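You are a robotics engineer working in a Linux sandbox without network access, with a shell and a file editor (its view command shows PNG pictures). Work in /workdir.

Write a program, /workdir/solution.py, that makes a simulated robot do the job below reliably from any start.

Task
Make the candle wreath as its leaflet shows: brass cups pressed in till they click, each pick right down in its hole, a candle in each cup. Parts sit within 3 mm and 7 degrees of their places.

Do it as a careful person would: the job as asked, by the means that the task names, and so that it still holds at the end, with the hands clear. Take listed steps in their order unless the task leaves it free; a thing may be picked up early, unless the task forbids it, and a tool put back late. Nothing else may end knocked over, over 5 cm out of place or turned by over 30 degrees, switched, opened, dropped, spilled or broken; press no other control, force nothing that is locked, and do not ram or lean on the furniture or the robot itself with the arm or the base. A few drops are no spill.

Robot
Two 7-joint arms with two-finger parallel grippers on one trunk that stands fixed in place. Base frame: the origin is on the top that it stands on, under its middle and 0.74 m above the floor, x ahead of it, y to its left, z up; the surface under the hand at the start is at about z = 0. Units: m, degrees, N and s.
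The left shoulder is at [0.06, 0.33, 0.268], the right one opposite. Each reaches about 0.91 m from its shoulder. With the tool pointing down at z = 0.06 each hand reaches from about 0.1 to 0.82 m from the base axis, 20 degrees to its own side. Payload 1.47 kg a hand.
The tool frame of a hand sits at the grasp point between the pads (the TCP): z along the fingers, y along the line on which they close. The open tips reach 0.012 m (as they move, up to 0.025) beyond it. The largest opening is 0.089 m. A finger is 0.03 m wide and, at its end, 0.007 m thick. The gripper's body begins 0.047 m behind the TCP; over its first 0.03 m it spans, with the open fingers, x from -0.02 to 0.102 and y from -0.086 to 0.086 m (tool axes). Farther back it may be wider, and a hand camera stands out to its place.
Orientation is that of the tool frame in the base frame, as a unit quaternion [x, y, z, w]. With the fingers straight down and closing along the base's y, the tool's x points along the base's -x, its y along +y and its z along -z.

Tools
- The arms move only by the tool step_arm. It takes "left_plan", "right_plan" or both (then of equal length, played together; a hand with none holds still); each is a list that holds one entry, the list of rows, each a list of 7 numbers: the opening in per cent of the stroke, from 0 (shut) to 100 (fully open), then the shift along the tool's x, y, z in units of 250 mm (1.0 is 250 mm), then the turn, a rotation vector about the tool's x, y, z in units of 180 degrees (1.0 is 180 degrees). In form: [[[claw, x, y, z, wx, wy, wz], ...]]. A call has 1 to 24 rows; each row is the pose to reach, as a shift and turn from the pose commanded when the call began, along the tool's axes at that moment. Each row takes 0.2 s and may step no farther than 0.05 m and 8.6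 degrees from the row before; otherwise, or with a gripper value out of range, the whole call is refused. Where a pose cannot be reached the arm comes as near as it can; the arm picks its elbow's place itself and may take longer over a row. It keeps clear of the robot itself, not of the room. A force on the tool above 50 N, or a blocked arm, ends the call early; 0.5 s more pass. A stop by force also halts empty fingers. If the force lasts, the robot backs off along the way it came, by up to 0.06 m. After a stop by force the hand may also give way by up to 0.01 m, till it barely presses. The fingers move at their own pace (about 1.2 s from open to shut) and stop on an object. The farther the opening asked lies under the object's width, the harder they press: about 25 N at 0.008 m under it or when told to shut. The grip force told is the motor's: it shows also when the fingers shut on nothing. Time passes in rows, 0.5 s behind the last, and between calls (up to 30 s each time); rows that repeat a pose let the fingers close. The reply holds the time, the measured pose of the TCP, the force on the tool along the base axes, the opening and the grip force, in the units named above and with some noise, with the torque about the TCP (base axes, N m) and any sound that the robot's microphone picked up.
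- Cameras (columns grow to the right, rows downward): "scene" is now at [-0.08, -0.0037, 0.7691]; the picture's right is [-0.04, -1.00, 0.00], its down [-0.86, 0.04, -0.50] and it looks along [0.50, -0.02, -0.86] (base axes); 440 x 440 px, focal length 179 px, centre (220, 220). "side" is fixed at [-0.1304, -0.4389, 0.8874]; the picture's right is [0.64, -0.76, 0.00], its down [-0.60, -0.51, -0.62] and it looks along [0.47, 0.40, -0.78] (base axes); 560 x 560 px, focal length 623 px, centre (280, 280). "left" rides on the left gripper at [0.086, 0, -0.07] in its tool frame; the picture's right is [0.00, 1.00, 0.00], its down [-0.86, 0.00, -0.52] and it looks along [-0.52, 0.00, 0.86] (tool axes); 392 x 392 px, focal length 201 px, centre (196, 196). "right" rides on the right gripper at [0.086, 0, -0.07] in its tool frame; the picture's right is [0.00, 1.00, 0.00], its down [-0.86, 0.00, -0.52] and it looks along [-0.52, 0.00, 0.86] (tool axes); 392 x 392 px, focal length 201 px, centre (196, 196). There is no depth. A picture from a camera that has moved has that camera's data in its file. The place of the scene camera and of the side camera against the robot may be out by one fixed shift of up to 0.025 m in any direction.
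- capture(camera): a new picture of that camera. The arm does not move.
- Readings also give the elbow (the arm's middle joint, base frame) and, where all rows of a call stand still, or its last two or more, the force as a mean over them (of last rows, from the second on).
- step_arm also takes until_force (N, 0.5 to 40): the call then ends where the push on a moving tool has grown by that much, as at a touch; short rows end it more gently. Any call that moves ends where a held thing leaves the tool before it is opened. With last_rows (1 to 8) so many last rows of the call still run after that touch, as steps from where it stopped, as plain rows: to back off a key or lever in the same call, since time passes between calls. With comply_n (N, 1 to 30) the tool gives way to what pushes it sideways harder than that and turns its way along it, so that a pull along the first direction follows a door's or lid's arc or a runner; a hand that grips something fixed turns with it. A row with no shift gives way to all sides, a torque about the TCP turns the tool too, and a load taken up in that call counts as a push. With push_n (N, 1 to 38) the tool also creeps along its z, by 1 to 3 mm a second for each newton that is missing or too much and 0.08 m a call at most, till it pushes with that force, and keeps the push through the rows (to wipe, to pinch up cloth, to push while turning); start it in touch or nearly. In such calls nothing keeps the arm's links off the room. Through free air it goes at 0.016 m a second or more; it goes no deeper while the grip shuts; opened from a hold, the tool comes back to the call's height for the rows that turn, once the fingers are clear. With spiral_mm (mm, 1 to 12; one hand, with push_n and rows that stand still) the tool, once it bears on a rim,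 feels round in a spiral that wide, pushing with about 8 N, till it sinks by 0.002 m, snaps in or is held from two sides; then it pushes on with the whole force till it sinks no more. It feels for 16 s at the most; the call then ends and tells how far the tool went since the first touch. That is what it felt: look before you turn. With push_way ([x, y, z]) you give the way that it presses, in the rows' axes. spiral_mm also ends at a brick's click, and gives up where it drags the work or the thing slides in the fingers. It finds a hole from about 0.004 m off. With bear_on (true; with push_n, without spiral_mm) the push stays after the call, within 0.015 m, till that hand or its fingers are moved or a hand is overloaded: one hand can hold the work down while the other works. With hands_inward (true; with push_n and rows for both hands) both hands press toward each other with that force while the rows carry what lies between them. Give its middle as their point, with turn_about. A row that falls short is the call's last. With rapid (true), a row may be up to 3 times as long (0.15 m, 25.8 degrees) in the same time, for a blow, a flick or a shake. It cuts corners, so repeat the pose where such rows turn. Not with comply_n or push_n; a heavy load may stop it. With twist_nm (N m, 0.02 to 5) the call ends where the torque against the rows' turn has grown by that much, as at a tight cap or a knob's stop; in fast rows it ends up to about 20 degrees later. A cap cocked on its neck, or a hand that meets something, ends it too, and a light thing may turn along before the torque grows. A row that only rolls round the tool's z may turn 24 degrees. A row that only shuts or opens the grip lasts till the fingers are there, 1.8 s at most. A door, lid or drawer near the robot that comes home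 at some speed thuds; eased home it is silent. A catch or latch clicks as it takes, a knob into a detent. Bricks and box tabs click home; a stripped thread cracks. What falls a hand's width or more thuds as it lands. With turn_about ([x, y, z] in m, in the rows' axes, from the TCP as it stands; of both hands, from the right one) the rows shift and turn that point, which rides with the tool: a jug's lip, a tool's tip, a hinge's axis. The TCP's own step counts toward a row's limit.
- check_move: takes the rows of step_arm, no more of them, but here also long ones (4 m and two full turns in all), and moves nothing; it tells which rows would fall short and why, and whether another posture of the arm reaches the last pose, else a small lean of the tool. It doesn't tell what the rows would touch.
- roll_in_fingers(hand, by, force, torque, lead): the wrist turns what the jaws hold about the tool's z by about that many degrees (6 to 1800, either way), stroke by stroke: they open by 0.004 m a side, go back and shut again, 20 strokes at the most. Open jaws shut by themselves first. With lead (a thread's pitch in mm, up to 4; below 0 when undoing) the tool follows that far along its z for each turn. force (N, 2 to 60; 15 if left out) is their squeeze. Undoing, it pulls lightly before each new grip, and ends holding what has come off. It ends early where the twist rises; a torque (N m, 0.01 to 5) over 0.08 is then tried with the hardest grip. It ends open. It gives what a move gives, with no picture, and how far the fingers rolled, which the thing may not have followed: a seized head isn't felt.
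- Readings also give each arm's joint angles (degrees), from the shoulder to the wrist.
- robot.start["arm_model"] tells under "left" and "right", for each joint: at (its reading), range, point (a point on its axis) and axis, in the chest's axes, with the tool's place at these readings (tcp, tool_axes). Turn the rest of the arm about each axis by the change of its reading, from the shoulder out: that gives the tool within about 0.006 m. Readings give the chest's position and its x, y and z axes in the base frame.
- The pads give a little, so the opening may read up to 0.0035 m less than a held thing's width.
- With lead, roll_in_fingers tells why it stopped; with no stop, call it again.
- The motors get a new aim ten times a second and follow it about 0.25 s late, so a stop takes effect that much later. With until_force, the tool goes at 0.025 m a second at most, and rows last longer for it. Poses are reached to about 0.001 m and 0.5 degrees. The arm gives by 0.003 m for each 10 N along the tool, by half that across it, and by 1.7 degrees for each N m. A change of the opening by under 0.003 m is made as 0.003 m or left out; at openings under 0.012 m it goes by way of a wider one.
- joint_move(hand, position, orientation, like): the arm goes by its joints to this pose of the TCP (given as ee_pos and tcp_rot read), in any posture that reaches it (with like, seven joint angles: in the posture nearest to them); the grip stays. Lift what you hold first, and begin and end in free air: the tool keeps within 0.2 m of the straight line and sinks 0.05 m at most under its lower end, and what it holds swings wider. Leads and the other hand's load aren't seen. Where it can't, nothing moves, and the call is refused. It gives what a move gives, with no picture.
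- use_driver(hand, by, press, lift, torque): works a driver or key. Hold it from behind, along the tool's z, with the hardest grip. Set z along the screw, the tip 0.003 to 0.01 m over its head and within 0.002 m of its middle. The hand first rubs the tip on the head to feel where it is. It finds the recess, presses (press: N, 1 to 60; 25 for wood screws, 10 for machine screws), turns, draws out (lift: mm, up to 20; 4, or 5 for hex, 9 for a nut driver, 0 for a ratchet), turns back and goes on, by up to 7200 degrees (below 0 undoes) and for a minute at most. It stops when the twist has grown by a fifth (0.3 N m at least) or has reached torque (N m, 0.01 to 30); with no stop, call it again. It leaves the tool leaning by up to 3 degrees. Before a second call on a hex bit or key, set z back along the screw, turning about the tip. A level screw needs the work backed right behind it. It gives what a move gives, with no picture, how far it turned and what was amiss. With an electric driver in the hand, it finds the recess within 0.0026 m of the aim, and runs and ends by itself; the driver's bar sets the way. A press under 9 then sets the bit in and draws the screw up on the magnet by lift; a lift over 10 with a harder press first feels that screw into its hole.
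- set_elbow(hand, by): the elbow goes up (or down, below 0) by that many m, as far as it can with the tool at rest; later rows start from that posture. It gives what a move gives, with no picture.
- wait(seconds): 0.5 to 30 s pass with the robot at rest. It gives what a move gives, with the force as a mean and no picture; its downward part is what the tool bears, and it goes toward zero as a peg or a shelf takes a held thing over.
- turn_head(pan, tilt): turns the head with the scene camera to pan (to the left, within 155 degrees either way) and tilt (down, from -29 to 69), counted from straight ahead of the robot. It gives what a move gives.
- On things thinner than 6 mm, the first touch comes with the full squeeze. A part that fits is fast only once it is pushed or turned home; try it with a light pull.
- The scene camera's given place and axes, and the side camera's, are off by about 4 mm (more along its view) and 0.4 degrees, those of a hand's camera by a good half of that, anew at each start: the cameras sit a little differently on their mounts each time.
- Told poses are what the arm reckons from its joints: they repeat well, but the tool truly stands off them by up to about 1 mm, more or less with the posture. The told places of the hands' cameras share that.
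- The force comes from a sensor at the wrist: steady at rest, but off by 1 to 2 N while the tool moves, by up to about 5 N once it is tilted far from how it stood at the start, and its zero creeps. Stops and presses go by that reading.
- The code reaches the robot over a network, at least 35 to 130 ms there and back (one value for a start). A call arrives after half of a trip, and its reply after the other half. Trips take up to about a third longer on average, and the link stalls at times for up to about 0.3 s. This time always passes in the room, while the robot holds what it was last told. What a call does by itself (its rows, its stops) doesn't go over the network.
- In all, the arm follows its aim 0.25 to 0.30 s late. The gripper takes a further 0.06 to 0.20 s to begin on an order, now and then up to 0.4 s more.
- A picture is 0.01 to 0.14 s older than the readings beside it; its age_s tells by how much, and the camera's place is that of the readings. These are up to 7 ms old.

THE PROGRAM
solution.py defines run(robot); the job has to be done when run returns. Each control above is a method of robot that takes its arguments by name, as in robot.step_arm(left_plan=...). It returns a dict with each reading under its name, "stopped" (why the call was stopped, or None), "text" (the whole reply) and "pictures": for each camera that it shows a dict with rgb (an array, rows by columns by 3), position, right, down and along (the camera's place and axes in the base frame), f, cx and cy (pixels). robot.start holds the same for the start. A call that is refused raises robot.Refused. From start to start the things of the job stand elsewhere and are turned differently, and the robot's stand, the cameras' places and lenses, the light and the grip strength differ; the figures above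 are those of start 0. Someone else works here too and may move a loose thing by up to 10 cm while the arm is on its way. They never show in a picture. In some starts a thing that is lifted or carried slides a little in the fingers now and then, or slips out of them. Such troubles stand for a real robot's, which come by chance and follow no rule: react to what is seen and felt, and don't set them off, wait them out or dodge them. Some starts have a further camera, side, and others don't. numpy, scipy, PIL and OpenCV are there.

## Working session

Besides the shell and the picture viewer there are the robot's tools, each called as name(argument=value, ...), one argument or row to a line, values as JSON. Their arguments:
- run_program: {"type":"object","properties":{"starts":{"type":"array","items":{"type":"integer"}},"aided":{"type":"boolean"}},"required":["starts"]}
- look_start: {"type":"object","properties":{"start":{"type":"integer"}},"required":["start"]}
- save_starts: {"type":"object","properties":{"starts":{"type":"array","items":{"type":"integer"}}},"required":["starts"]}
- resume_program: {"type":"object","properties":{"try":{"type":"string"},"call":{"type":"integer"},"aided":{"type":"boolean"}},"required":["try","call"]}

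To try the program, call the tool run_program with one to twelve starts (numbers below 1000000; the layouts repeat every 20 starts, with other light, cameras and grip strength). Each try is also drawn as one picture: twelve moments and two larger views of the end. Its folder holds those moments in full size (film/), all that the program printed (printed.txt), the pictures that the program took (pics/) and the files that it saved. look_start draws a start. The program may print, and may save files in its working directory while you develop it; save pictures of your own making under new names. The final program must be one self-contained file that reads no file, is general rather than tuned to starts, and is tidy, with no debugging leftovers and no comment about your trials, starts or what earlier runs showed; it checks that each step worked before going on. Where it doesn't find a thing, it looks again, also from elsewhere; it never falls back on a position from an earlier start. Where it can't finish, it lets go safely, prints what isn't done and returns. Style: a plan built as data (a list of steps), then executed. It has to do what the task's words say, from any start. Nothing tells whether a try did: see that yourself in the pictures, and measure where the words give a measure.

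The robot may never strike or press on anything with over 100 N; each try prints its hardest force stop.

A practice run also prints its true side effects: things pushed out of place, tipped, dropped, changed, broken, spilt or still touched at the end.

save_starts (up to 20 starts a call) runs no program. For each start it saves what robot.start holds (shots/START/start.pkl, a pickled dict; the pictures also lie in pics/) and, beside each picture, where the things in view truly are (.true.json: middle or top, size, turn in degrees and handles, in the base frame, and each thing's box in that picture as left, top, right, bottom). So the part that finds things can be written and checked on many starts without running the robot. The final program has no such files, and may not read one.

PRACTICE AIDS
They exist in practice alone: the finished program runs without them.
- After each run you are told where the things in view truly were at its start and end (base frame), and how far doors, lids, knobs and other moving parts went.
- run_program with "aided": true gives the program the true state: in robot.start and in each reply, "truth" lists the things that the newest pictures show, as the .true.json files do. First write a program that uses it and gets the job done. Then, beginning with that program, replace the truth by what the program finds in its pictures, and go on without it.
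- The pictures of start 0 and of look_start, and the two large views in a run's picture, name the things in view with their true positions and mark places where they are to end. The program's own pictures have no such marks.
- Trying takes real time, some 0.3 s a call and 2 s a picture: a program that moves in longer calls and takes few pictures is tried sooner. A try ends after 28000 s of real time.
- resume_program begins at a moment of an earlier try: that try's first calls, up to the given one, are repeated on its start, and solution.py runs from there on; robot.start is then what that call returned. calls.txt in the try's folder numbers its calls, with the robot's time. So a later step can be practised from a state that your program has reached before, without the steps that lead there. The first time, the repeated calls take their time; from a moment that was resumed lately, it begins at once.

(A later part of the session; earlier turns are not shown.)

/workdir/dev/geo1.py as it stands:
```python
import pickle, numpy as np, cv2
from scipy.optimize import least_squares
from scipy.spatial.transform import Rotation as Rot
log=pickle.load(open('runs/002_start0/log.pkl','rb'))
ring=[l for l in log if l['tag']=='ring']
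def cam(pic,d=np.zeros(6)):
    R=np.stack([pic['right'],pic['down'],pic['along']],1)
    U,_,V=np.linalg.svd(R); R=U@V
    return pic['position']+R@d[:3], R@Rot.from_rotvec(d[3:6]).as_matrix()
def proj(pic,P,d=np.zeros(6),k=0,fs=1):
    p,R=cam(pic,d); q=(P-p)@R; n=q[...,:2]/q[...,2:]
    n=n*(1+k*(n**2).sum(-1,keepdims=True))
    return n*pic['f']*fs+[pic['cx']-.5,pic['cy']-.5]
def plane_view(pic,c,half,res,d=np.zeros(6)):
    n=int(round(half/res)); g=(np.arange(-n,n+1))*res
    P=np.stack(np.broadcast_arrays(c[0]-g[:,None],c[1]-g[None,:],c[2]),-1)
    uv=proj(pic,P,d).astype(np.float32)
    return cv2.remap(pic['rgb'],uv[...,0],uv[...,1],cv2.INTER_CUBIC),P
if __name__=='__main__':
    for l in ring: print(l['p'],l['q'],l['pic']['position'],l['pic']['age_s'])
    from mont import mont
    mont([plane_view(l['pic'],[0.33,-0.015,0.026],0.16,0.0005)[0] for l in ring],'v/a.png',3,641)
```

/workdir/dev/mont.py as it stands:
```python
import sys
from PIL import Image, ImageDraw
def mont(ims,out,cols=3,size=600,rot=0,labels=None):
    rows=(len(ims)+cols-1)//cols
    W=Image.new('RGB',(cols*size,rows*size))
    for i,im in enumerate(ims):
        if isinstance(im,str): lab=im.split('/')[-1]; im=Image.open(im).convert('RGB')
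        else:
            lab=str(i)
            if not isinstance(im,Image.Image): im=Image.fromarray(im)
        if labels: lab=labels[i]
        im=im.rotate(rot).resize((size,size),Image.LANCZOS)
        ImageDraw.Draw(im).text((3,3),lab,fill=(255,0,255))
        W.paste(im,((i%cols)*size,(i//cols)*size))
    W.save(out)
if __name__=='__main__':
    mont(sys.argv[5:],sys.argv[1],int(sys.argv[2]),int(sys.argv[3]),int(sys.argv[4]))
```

View /workdir/v/a.png

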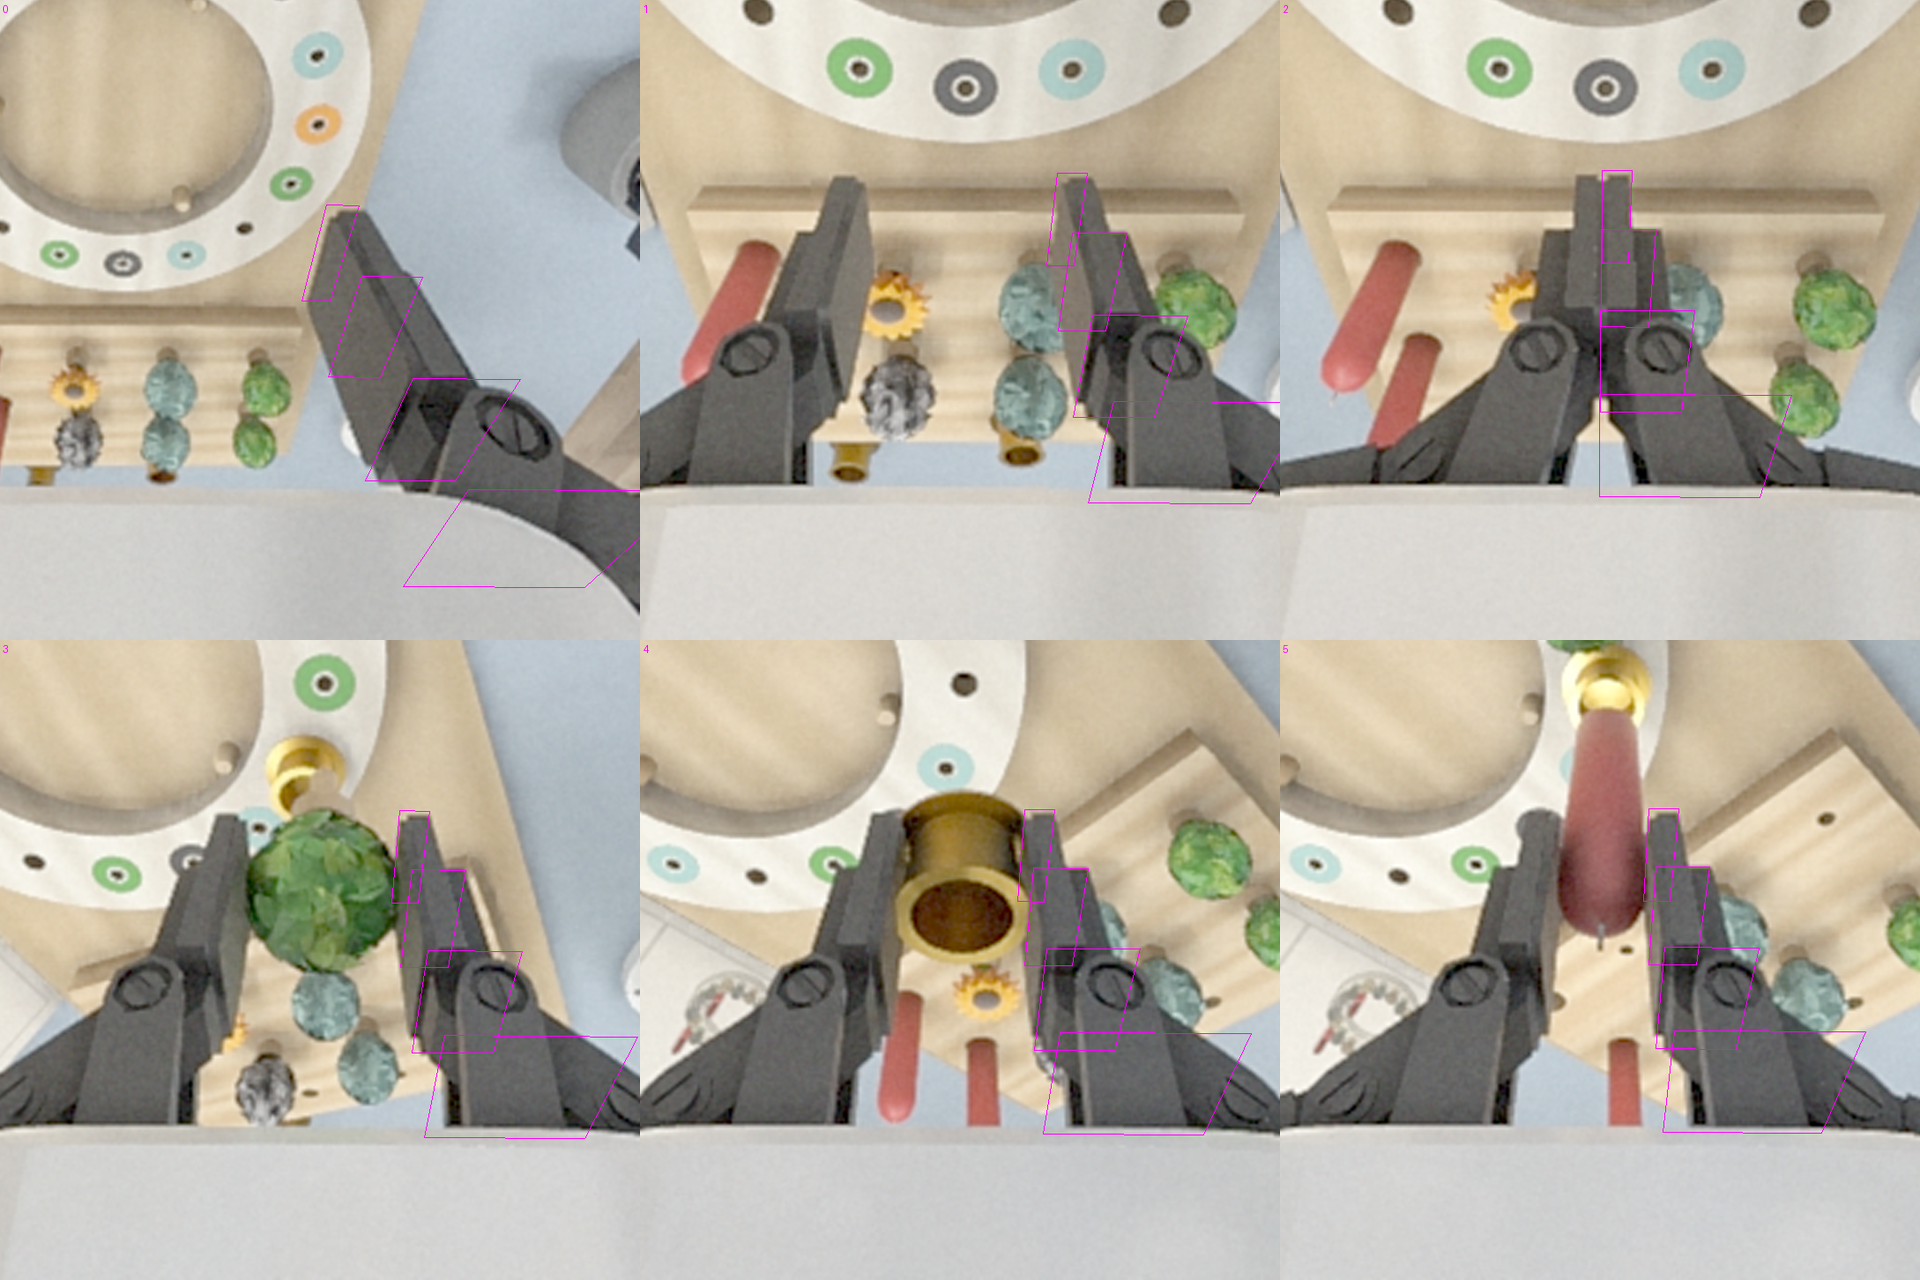

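```bash
mkdir -p /workdir/src; cd /workdir; cat > src/a_head.py <<'E'
"""Make the candle wreath: cups, then picks, then candles, in the leaflet's order.

The ring is found in the first pictures, and both hand cameras are calibrated on its marks. Parts
are found by laying their shapes over colour maps of the hand cameras' pictures. Each step of PLAN
takes one part to one hole, and is checked by the jaws, by touch and by a picture.
"""
import itertools
from collections import namedtuple

import cv2
import numpy as np
from scipy.optimize import least_squares
from scipy.spatial.transform import Rotation

E
cat > src/b_geo.py <<'E'
# ---------------------------------------------------------------------------------- geometry

UP = np.array([0.0, 0.0, 1.0])
DOWN = np.diag([-1.0, 1.0, -1.0])  # tool axes with the fingers straight down


def turn(axis, degrees):
    return Rotation.from_euler(axis, degrees, degrees=True).as_matrix()


def twist(vector):
    return cv2.Rodrigues(np.asarray(vector, float))[0]


def norm(vectors):
    return np.linalg.norm(vectors, axis=-1)


def angle_between(a, b):
    return np.degrees(np.arccos(np.clip(a @ b, -1, 1)))


def aimed(azimuth, elevation):
    """Axes whose z points to this azimuth and elevation."""
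    return turn("z", azimuth) @ turn("y", 90 - elevation)


class Pose:
    """A frame with origin p and axes R."""

    def __init__(self, p, R=np.eye(3)):
        self.p, self.R = np.array(p, float), R

    @property
    def z(self):
        return self.R[:, 2]

    def out(self, points):
        return np.asarray(points) @ self.R.T + self.p

    def into(self, points):
        return (points - self.p) @ self.R

    def shifted(self, by):
        return Pose(self.p + by, self.R)

    def inverse(self):
        return Pose(-self.p @ self.R, self.R.T)

    def __matmul__(self, other):
        return Pose(self.out(other.p), self.R @ other.R)


class Box:
    """A box between two corners of a frame. Its colour is None where it isn't known."""

    def __init__(self, frame, low, high, colour=None):
        self.pose = frame @ Pose(np.add(low, high) / 2)
        self.half, self.colour = np.abs(np.subtract(high, low)) / 2, colour

    def distance(self, points):
        gap = np.abs(self.pose.into(points)) - self.half
        return norm(np.maximum(gap, 0)) + np.minimum(gap.max(-1), 0)

    def entry(self, eye, rays):
        """How far each ray runs to the box; infinite where it misses."""
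        way = rays @ self.pose.R + 1e-12
        middle, half = -self.pose.into(eye) / way, self.half / np.abs(way)
        near, far = (middle - half).max(-1), (middle + half).min(-1)
        return np.where((near < far) & (near > 0), near, np.inf)


class Piece:
    """A convex solid of revolution of one colour; its profile lists (height, radius)."""

    def __init__(self, colour, profile):
        self.colour, self.profile = colour, np.array(profile)
        self.height = self.profile[:, 0].mean()
        around = np.linspace(0, 2 * np.pi, 28, endpoint=False)
        self.points = np.array([(r * np.cos(a), r * np.sin(a), h) for h, r in profile for a in around])
        outline = np.array([(profile[0][0], 0), *profile, (profile[-1][0], 0)])
        sides = np.diff(outline, axis=0)
        self.normals = sides[:, ::-1] * (-1, 1) / norm(sides)[:, None]
        self.offsets = (self.normals * outline[:-1]).sum(1)

    def distance(self, points):
        section = np.stack([points[..., 2], norm(points[..., :2])], -1)
        return (section @ self.normals.T - self.offsets).max(-1)


class Part:
    """A thing of some kind. Its origin is where it seats; its z points up when it is seated."""

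    def __init__(self, kind, pose, state="loose"):
        self.kind, self.pose, self.state = kind, pose, state  # loose, racked, held or placed

    @property
    def centre(self):
        return self.pose.out(UP * self.kind.pieces[0].height)

    @property
    def points(self):
        return self.pose.out(np.concatenate([piece.points[::2] for piece in self.kind.pieces]))

    def distance(self, points):
        local = self.pose.into(points)
        return np.min([piece.distance(local) for piece in self.kind.pieces], 0)

    def entry(self, eye, rays, margin=0.001):
        """How far each ray runs to the part, grown by a margin; infinite where it misses."""
        radius = norm(self.points - self.centre).max() + margin
        along = rays @ (self.centre - eye)
        near = norm(eye + rays * along[..., None] - self.centre) < radius
        depths = along[near][:, None] + np.arange(-radius, radius, 0.002)
        inside = self.distance(eye + rays[near][:, None] * depths[..., None]) < margin
        result = np.full(along.shape, np.inf)
        result[near] = np.where(inside, depths, np.inf).min(-1)
        return result


E
cat > src/c_kit.py <<'E'
# ---------------------------------------------------------------------------------- the kit

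# A grip: the height on the part's axis, the part's width there, and how far past that point the
# fingertips go, best first. A kind's first piece is its main one, and its first grip is the one to
# seat it with. It sinks by `sink` into its socket, and lies stably at the elevations in `rests`.
Grip = namedtuple("Grip", "height width depths")
Kind = namedtuple("Kind", "name pieces grips sink rests")

STEM = [Piece("wood", [(0, 0.008), (0.009, 0.008)]),
        Piece("wood", [(-0.017, 0.002), (-0.012, 0.0035), (0.014, 0.0035)])]
BALL = [(0.0315 + 0.0185 * np.sin(a), 0.0185 * np.cos(a)) for a in np.radians(range(-80, 81, 20))]
BY_COLLAR = Grip(0.003, 0.016, (0.006, 0.004))


def ball_pick(name, colour):
    grips = [Grip(0.0315, 0.037, (0.009, 0.007, 0.005)), BY_COLLAR]
    return Kind(name, [Piece(colour, BALL), *STEM], grips, 0.017, (20,))


BOXWOOD = ball_pick("boxwood pick", "green")
EUCALYPTUS = ball_pick("eucalyptus pick", "teal")
POMPOM = ball_pick("pompom pick", "grey")
SUNFLOWER = Kind("sunflower pick",
                 [Piece("gold", [(0.030, 0.0185), (0.033, 0.0185)]),
                  Piece("dark", [(0.033, 0.008), (0.038, 0.005)]),
                  Piece("green", [(0.014, 0.004), (0.029, 0.009)]), *STEM],
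                 [Grip(0.031, 0.039, (0.008, 0.006, 0.004)), BY_COLLAR], 0.017, (20,))
CUP = Kind("brass cup",
           [Piece("gold", [(0.002, 0.0147), (0.0245, 0.0147)]),
            Piece("gold", [(0, 0.0195), (0.002, 0.0195)]),
            Piece("gold", [(-0.017, 0.003), (-0.012, 0.005), (0, 0.005)])],
           [Grip(0.016, 0.0294, (0.010, 0.008, 0.006, 0.004)), Grip(-0.009, 0.010, (0.006, 0.004))],
           0.017, (45, -12))
CANDLE = Kind("candle",
              [Piece("red", [(0, 0.0095), (0.004, 0.011), (0.078, 0.011), (0.087, 0.007), (0.091, 0.002)])],
              [Grip(0.068, 0.022, (0.012, 0.009, 0.006)), Grip(0.045, 0.022, (0.008, 0.005))], 0.018, (0,))

# The ring's sixteen holes, counted from the one farthest from the robot, and what goes in each.
PATTERN = [SUNFLOWER, EUCALYPTUS, CUP, BOXWOOD, POMPOM, EUCALYPTUS, CUP, BOXWOOD] * 2
RING_TOP, RING_INNER, RING_OUTER, HOLE_CIRCLE, MARK_RADIUS = 0.032, 0.085, 0.1375, 0.111, 0.013
CUP_FLOOR = 0.007

# Where each kind seats in the rack on the ring's left; the right one is its mirror image.
RACK = [(kind, (x, y, z)) for kind, z, places in [
    (BOXWOOD, 0.028, [(-0.105, 0.21), (-0.105, 0.28)]),
    (EUCALYPTUS, 0.028, [(-0.035, 0.21), (-0.035, 0.28)]),
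    (SUNFLOWER, 0.028, [(0.035, 0.21)]),
    (POMPOM, 0.028, [(0.035, 0.28)]),
    (CANDLE, 0.009, [(0.105, 0.21), (0.105, 0.28)]),
    (CUP, 0.028, [(-0.035, 0.35), (0.035, 0.35)])] for x, y in places]

Step = namedtuple("Step", "kind hole")
PLAN = [Step(kind, hole)
        for kind in (CUP, BOXWOOD, EUCALYPTUS, SUNFLOWER, POMPOM, CANDLE)
        for hole, marked in enumerate(PATTERN) if marked is (CUP if kind is CANDLE else kind)]


def mark_of(hole):
    """The hole with the disc printed round it, as a flat kind."""
    if PATTERN[hole] is CUP:
        discs = [("dark", 0.0056)]
    else:
        discs = [(PATTERN[hole].pieces[0].colour, MARK_RADIUS), ("white", 0.0055), ("dark", 0.004)]
    pieces = [Piece(colour, [(n * 1e-5, r), ((n + 1) * 1e-5, r)]) for n, (colour, r) in enumerate(discs)]
    return Kind("mark", pieces, [], 0, ())


MARKS = [mark_of(hole) for hole in range(16)]
HOLES = np.array([turn("z", 22.5 * hole) @ (HOLE_CIRCLE, 0, RING_TOP) for hole in range(16)])


class Scene:
    """The bench, the ring and the parts, as far as they are known."""

    def __init__(self, bench):
        """The bench's frame lies on the table under the middle of the board."""
        self.bench, self.ring, self.parts = bench, bench, []
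        base, leaflet = Pose((0, 0, 0)), bench @ Pose((0.165, 0, 0), turn("y", 31.3))
        self.boxes = [
            Box(bench, (-0.44, -0.635, -0.1), (0.36, 0.65, 0), "table"),
            Box(bench, (-0.15, -0.397, 0), (0.15, 0.397, 0.008), "wood"),
            Box(bench, (-0.133, 0.181, 0), (0.133, 0.379, 0.028), "wood"),
            Box(bench, (-0.133, -0.379, 0), (0.133, -0.181, 0.028), "wood"),
            Box(leaflet, (-0.003, -0.205, 0), (0.2, 0.205, 0.335)),
            Box(bench, (-1, -1, -1), (1, -0.635, 2)),  # side wall
            Box(bench, (0.36, -1, -1), (1, 1, 2)),  # back wall
            Box(bench, (0.16, -1, 0.66), (1, 1, 2)),  # shelf
            Box(base, (-0.06, -0.06, 0), (0.11, 0.06, 0.17)),  # foot of the camera mast
            Box(base, (-0.04, -0.04, 0), (0.04, 0.04, 0.8)),
            Box(base, (-0.01, 0.26, 0), (0.13, 0.40, 0.12)),  # feet of the arms
            Box(base, (-0.01, -0.40, 0), (0.13, -0.26, 0.12))]

    def seat(self, step):
        """The pose that this step's part has when it is home."""
        return Pose(self.ring.out(HOLES[step.hole]) + UP * CUP_FLOOR * (step.kind is CANDLE))

    def ground(self, point):
        """The height of the top under a point."""
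        eye, ray = np.array([point[0], point[1], 0.1]), -UP[None]
        return 0.1 - self.cast(eye, ray, self.parts)[1][0]

    def distance(self, points, without=()):
        """How far each point is from the nearest thing."""
        local = self.ring.into(points)
        radius = norm(local[..., :2])
        ring = np.max([RING_INNER - radius, radius - RING_OUTER, local[..., 2] - RING_TOP], 0)
        result = np.min([ring] + [box.distance(points) for box in self.boxes], 0)
        for part in self.parts:
            if part.state != "held" and part not in without:
                near = norm(points - part.centre) < 0.16
                result[near] = np.minimum(result[near], part.distance(points[near]))
        return result

    def cast(self, eye, rays, without=(), marks=True):
        """The colour (its number, or -1 if unknown) and the depth that each ray should see."""
        colour, depth = np.full(rays.shape[:-1], -1), np.full(rays.shape[:-1], np.inf)

        def paint(hit, name):
            colour[hit < depth] = COLOURS.index(name) if name else -1
            np.minimum(depth, hit, out=depth)

        for box in self.boxes:
            paint(box.entry(eye, rays), box.colour)
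        for height in (0.01, 0.017, 0.024, RING_TOP):
            hit = (height - eye[2]) / np.minimum(rays[..., 2], -1e-6)
            spot = self.ring.into(eye + rays * hit[..., None])
            on = (norm(spot[..., :2]) > RING_INNER) & (norm(spot[..., :2]) < RING_OUTER)
            paint(np.where(on, hit, np.inf), "white" if height == RING_TOP else "grey")
        for centre, mark in zip(HOLES, MARKS) if marks else ():
            disc = mark.pieces[0]
            paint(np.where(norm(spot - centre) < disc.profile[0, 1], hit - 1e-5, np.inf), disc.colour)
        for part in self.parts:
            if part not in without:
                paint(part.entry(eye, rays), part.kind.pieces[0].colour)
        return colour, depth


E
cat > dev/ds.py <<'E'
import glob,pickle,sys,time,numpy as np,cv2
sys.path.insert(0,'/workdir'); sys.path.insert(0,'/workdir/dev')
from mont import mont
np.set_printoptions(precision=2,suppress=True,linewidth=170)
def load(*names):
    g={}
    exec(''.join(open(f).read() for f in sorted(glob.glob('/workdir/src/*.py')) if f.split('/')[-1][0] in names[0]),g)
    return g
FILES=sorted(glob.glob('/workdir/runs/00[34]*/log.pkl'))
E
cat > dev/t10.py <<'E'
from ds import *
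globals().update(G:=load('abc'))
G['COLOURS']=COLOURS=['table','wood','white','dark','gold','green','teal','grey','red']
rng=np.random.default_rng(0)
S={}
def add(k,P,n=400):
    if len(P): S.setdefault(k,[]).append(P[rng.permutation(len(P))[:n]])
def er(m,n): return cv2.erode(m.astype(np.uint8),np.ones((n,n)))>0
for f in FILES:
    D=pickle.load(open(f,'rb')); C=D['C']; sc=Scene(Pose(C))
    for s in (1,-1):
        for kind,p in RACK:
            p=C+np.array(p)*(1,s,1)
            if kind is CUP: continue
            if any(norm(np.array(t['centre'][:2])-p[:2])<0.004 for t in D['truth']): sc.parts.append(Part(kind,Pose(p),'racked'))
    for h in ('left','right'):
        d=D['cal'][h][5:]; w=None
        for l in [l for l in D['log'] if l['hand']==h]:
            pic=l['pic']; U,_,V=np.linalg.svd(np.stack([pic['right'],pic['down'],pic['along']],1)); cam=Pose(pic['position'],U@V)@Pose(d[:3],twist(d[3:]))
            uu,vv=np.meshgrid(np.arange(392),np.arange(392)); r=np.stack([(uu-195.5)/pic['f'],(vv-195.5)/pic['f'],np.ones((392,392))],-1); r=r/norm(r)[...,None]@cam.R.T
            col,dep=sc.cast(cam.p,r); ok=(vv<225)|((abs(uu-196)<55)&(vv<320)); col[~ok]=-1
            X=sc.ring.into(cam.p+r*np.minimum(dep,9)[...,None])
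            im=cv2.GaussianBlur(pic['rgb'].astype(np.float32),(0,0),0.6)
            if w is None: w=np.median(im[er(col==2,3)],0)
            im=im/w
            onring=abs(X[...,2]-0.032)<0.0003; dh=np.min([norm(X-c) for c in HOLES],0)
            brass=(im[...,2]<0.4*im[...,1])&(im[...,0]>im[...,1])&(abs(X[...,1])>0.32)&(col>=0)&(col<2); brass=cv2.morphologyEx(brass.astype(np.uint8),cv2.MORPH_CLOSE,np.ones((7,7)))>0
            add('brass',im[er(brass,5)]); col[cv2.dilate(brass.astype(np.uint8),np.ones((7,7)))>0]=-1
            for i,n in enumerate(COLOURS):
                m=er(col==i,3)
                if n in('table','wood','white'): add(n,im[er(col==i,7)]); continue
                add(n+' mark',im[m&onring&(dh>0.007)]); 
                if n=='grey': add('wall',im[m&(X[...,2]<0.03)])
                if n=='dark': add('hole',im[m&onring])
                if n=='gold': add('petal',im[er(col==i,5)&(X[...,2]>0.055)&(im[...,0]>0.5)])
                elif n!='dark': add(n,im[er(col==i,7)&(X[...,2]>0.052)])
            add('finger',im[262:280,95:105].reshape(-1,3),40)
S={k:np.concatenate(v) for k,v in S.items()}; pickle.dump(S,open('dev/samples.pkl','wb'))
E
cd /workdir; time python dev/t10.py; cat > dev/t11.py <<'E'
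from ds import *
S=pickle.load(open('dev/samples.pkl','rb'))
def feat(P):
    L=np.log(P+0.03); return np.c_[L[:,0]-L[:,1],L[:,2]-L[:,1],L[:,1]]
def gmm(X,k):
    X=X[np.random.default_rng(0).permutation(len(X))[:8000]]
    med=np.median(X,0); mu=np.array([x.mean(0) for x in np.array_split(X[np.argsort(X[:,2])],k)]); sd=np.tile(X.std(0),(k,1))*0.7; w=np.ones(k)/k
    for it in range(40):
        q=(((X[:,None]-mu)/sd)**2).sum(-1); L=w/sd.prod(1)*(1+q/6)**-4.5; r=L/L.sum(1,keepdims=True); u=r*9/(6+q)
        w=r.mean(0); mu=(u.T@X)/u.sum(0)[:,None]; sd=np.sqrt((u[...,None]*(X[:,None]-mu)**2).sum(0)/r.sum(0)[:,None])+1e-3
    return w,mu,sd
for k,P in S.items():
    n={'brass':4,'wood':3,'table':2,'white':2,'green':2,'teal':2,'grey':2,'red':2,'petal':2}.get(k,1)
    for w,m,s in zip(*gmm(feat(P),n)): print('%-11s %6d w %.2f'%(k,len(P),w),m,s)
E
python dev/t11.py
```

```text
table        83200 w 0.16 [ 0.12 -0.21 -0.29] [0.02 0.04 0.09]
table        83200 w 0.84 [-0.14  0.17 -0.28] [0.01 0.01 0.1 ]
wood         83200 w 0.13 [ 0.16 -0.25 -0.69] [0.02 0.04 0.21]
wood         83200 w 0.62 [ 0.13 -0.23 -0.31] [0.01 0.02 0.12]
wood         83200 w 0.26 [ 0.1  -0.17 -0.11] [0.01 0.02 0.09]
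white        51200 w 0.57 [ 0. -0. -0.] [0.01 0.01 0.07]
white        51200 w 0.43 [-0.01  0.01  0.08] [0.01 0.01 0.06]
hole         16191 w 1.00 [ 0.15 -0.24 -1.48] [0.06 0.1  0.22]
gold mark    28214 w 1.00 [ 0.41 -0.85 -0.34] [0.04 0.14 0.08]
petal        20870 w 0.22 [ 0.45 -1.16 -0.72] [0.08 0.33 0.17]
petal        20870 w 0.78 [ 0.33 -1.13 -0.31] [0.03 0.24 0.1 ]
green mark   42886 w 1.00 [-0.56 -0.66 -0.33] [0.06 0.06 0.08]
green        31622 w 0.67 [-0.49 -0.87 -0.81] [0.12 0.12 0.19]
green        31622 w 0.33 [-0.45 -0.73 -0.54] [0.08 0.12 0.13]
teal mark    42798 w 1.00 [-0.3   0.04 -0.11] [0.03 0.01 0.07]
teal         45112 w 0.21 [-0.29 -0.04 -1.13] [0.07 0.03 0.21]
teal         45112 w 0.79 [-0.32  0.01 -0.65] [0.04 0.02 0.19]
grey mark    34653 w 1.00 [-0.01  0.06 -1.06] [0.01 0.02 0.11]
wall         44903 w 1.00 [ 0.09 -0.11 -0.75] [0.02 0.02 0.13]
grey         44563 w 0.28 [ 0.02  0.04 -1.54] [0.03 0.03 0.34]
grey         44563 w 0.72 [-0.02  0.08 -0.77] [0.01 0.01 0.31]
red mark      1322 w 1.00 [ 0.71 -0.34 -1.77] [0.15 0.08 0.26]
red          32626 w 0.71 [ 0.92 -0.18 -1.47] [0.08 0.05 0.14]
red          32626 w 0.29 [ 1.01 -0.02 -1.25] [0.06 0.03 0.13]
finger        8320 w 1.00 [ 0.01  0.01 -1.49] [0.03 0.05 0.1 ]
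brass        47552 w 0.25 [ 0.48 -1.84 -1.35] [0.07 0.24 0.3 ]
brass        47552 w 0.28 [ 0.34 -1.37 -1.04] [0.03 0.16 0.16]
brass        47552 w 0.34 [ 0.25 -1.04 -0.7 ] [0.02 0.1  0.18]
brass        47552 w 0.13 [ 0.17 -0.83 -0.21] [0.05 0.15 0.17]
real	4m15.830s
user	3m59.003s
sys	0m13.745s
```

```bash
cd /workdir; python - <<'E'
import sys; sys.path.insert(0,'dev')
from mont import mont
mont([f'shots/{s}/pics/000_scene.png' for s in range(20)],'v/a.png',5,340,labels=[str(s) for s in range(20)])
E
```

```text
(no output)
```

View /workdir/v/a.png

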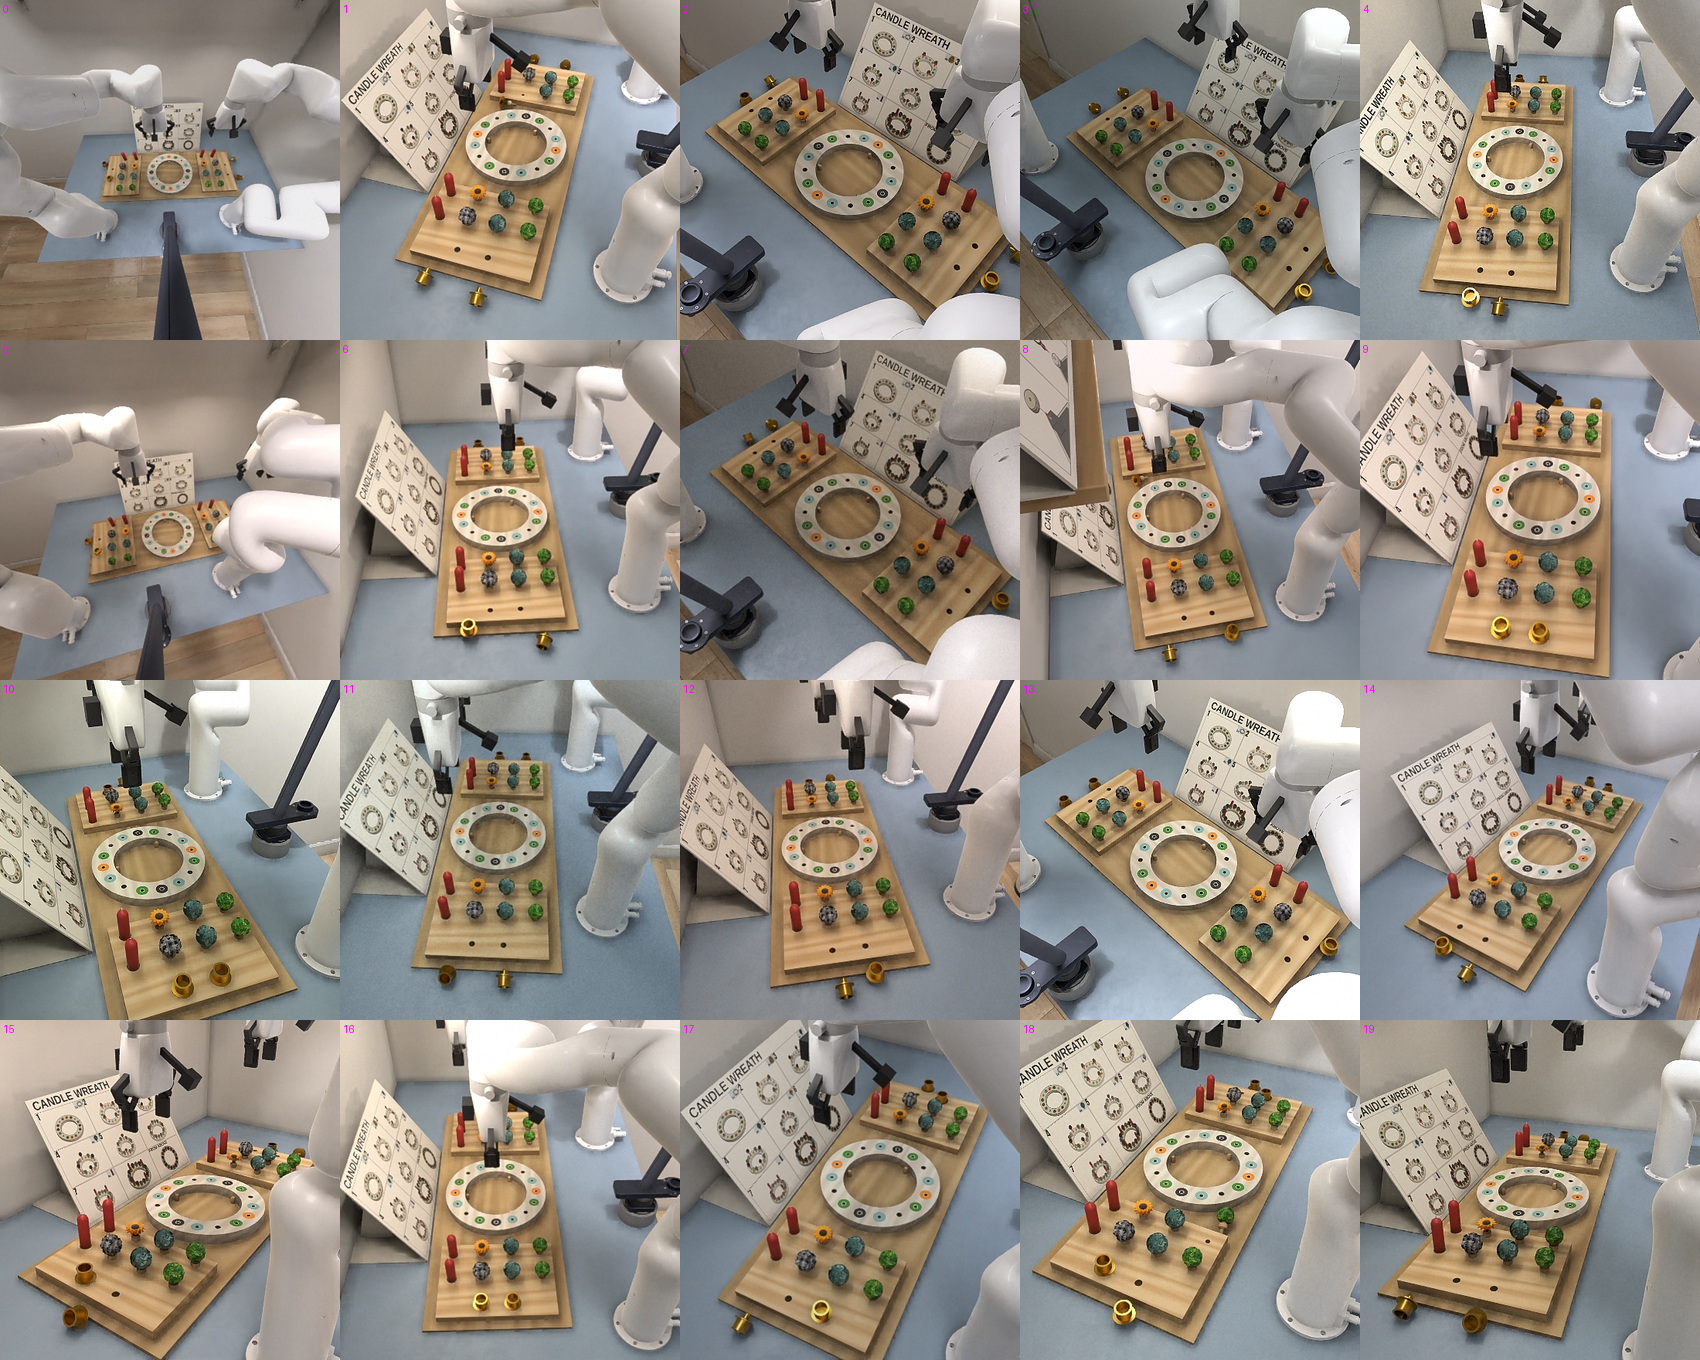

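```bash
cd /workdir; cat > dev/t12.py <<'E'
from ds import *
globals().update(G:=load('abc'))
G['COLOURS']=COLOURS=['table','wood','white','dark','gold','green','teal','grey','red']
D=pickle.load(open(FILES[3],'rb')); C=D['C']; sc=Scene(Pose(C)); ims=[]
for i in (0,1,4,6,8,13+6):
    l=D['log'][i]; d=D['cal'][l['hand']][5:]
    pic=l['pic']; U,_,V=np.linalg.svd(np.stack([pic['right'],pic['down'],pic['along']],1)); cam=Pose(pic['position'],U@V)@Pose(d[:3],twist(d[3:]))
    uu,vv=np.meshgrid(np.arange(392),np.arange(392)); r=np.stack([(uu-195.5)/pic['f'],(vv-195.5)/pic['f'],np.ones((392,392))],-1); r=r/norm(r)[...,None]@cam.R.T
    col,dep=sc.cast(cam.p,r); im=pic['rgb'].copy()
    im[:-1,:-1][(col[1:,:-1]!=col[:-1,:-1])|(col[:-1,1:]!=col[:-1,:-1])]=(255,0,255); ims.append(im)
mont(ims,'v/a.png',3,560)
E
python dev/t12.py
```

```text
(no output)
```

View /workdir/v/a.png

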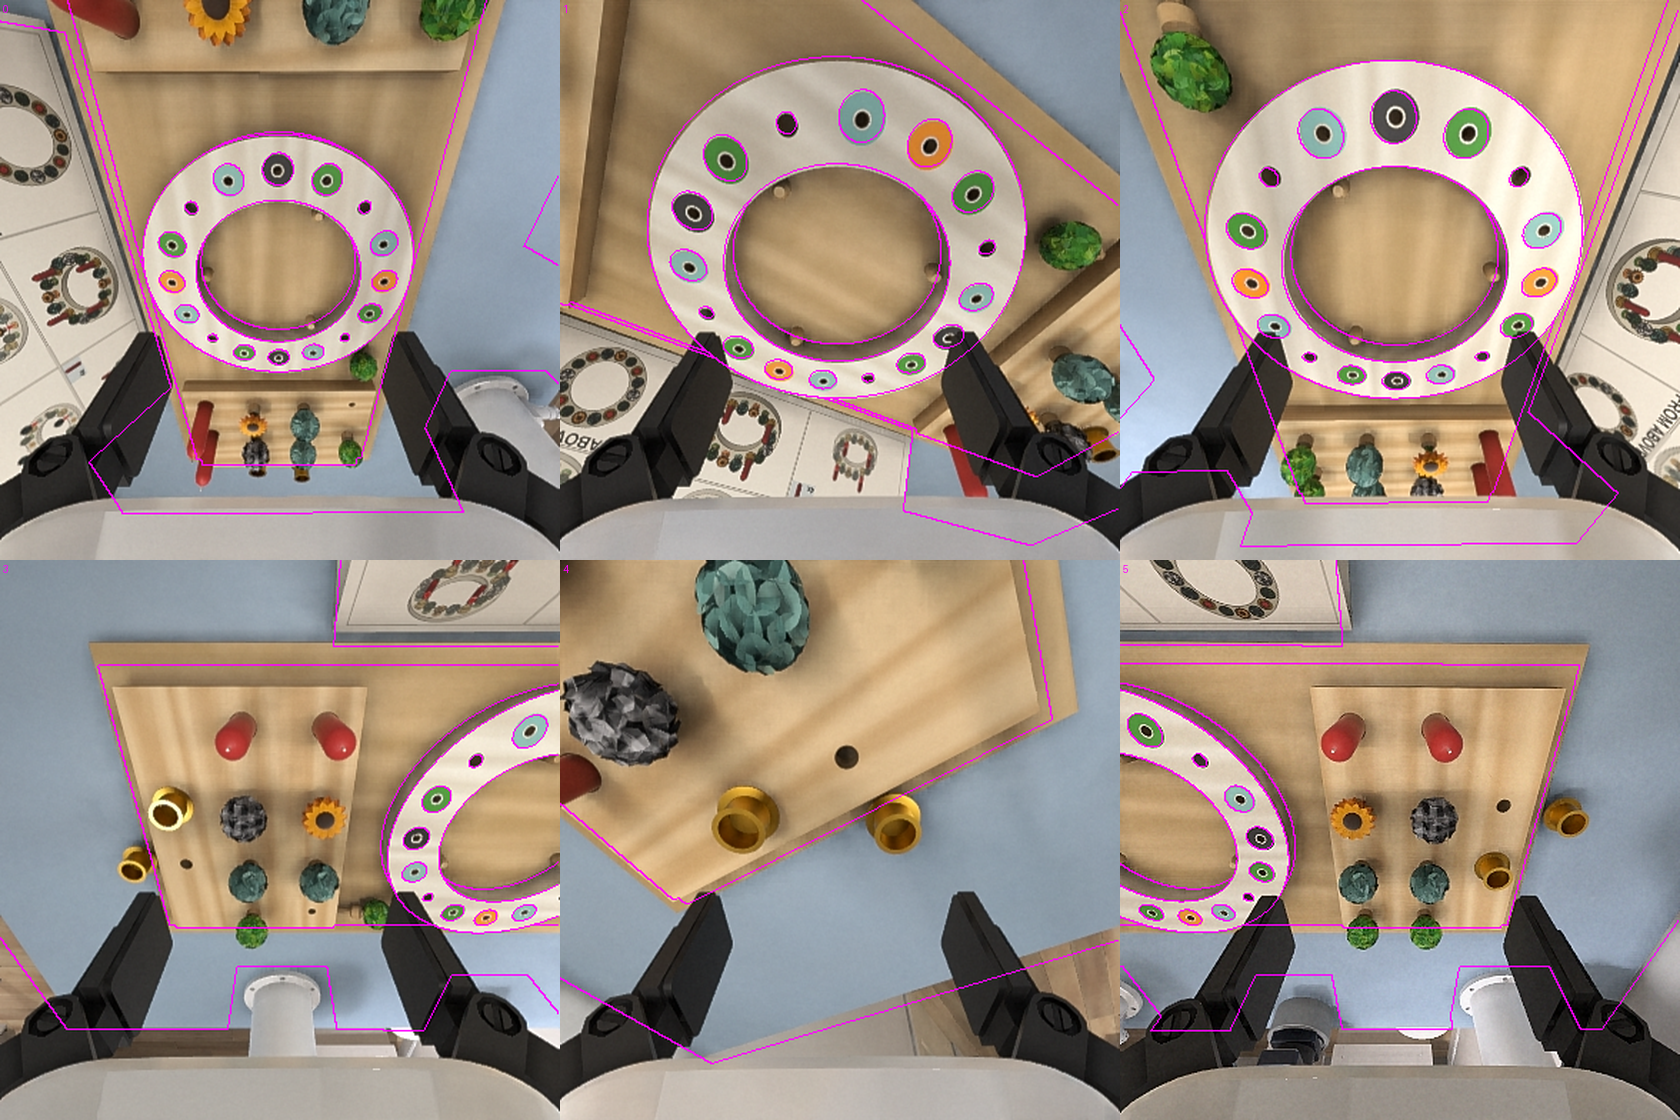

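```bash
cd /workdir; cat > dev/t13.py <<'E'
from ds import *
from geo1 import proj
from scipy.ndimage import map_coordinates
def edge(pic,d,P):
    uv=proj(pic,P,d)
    u=abs(uv[:,0]-196)
    if not((uv>3).all() and (uv<388).all() and ((uv[:,1]<222)|((u<55)&(uv[:,1]<320))).all()): return None
    im=pic['rgb'].astype(float); S=np.stack([map_coordinates(im[...,c],[uv[:,1],uv[:,0]],order=1) for c in range(3)],-1)
    v=np.log((S[:,2]+5)/(S[:,0]+5))
    if v[-8:].mean()-v[:8].mean()<0.4: return None
    return np.argmax(v>(v[-8:].mean()+v[:8].mean())/2)
for nm,base,way in [('x+',lambda t:(0.15,t*0.38),(1,0)),('x-',lambda t:(-0.15,t*0.38),(-1,0)),('y+',lambda t:(t*0.15,0.387),(0,1)),('y-',lambda t:(t*0.15,-0.387),(0,-1))]:
    out=[]
    for f in FILES[:4]:
        D=pickle.load(open(f,'rb')); C=D['C']
        for l in D['log']:
            d=D['cal'][l['hand']][5:]
            for t in (-0.95,-0.7,0.7,0.95):
                s=np.arange(0,0.026,0.0002); P=C+np.c_[np.array(base(t))+s[:,None]*way,0*s]
                i=edge(l['pic'],d,P)
                if i is not None:
                    c=l['pic']['position']; out.append((np.dot((P[i]-C)[:2],way),np.dot((P[i]-c)[:2],way)/c[2]))
    o=np.array(out); a=o[o[:,1]<-0.03]; b=o[o[:,1]>0.05]
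    b=b[b[:,1]<0.8]
    print(nm,len(a),'outside view',np.percentile(a[:,0],[20,50,80])*1e3 if len(a) else None,'inside fit',np.polyfit(b[:,1],b[:,0],1)*1e3,len(b))
E
python dev/t13.py; cat shots/0/pics/000_side.true.json | head -c 600; grep -h -i -m3 'board\|rack\|leaflet\|ring' runs/005_start0/printed.txt | head
```

```text
x+ 0 outside view None inside fit [  7.59 165.42] 56
x- 0 outside view None inside fit [  6.54 164.99] 40
y+ 18 outside view [398.44 399.5  400.4 ] inside fit [  7.33 400.02] 24
y- 18 outside view [399.  399.6 400. ] inside fit [  6.08 400.94] 24
{"time_s": 0.0, "things": [{"name": "red candle", "centre": [0.435, -0.295, 0.055], "size": [0.022, 0.022, 0.092], "yaw": -90.0, "tilt": 0, "foot_top_z": [0.009, 0.101], "box": [438, 323, 461, 358]}, {"name": "boxwood pick", "centre": [0.225, -0.295, 0.045], "size": [0.037, 0.037, 0.067], "yaw": -90.0, "tilt": 0, "foot_top_z": [0.011, 0.078], "box": [358, 425, 385, 451]}, {"name": "sunflower pick", "centre": [0.365, -0.225, 0.039], "size": [0.039, 0.039, 0.055], "yaw": -90.0, "tilt": 0, "foot_top_z": [0.011, 0.066], "box": [373, 334, 400, 360]}, {"name": "eucalyptus pick", "centre": [0.295, -0ring
board
rack
```

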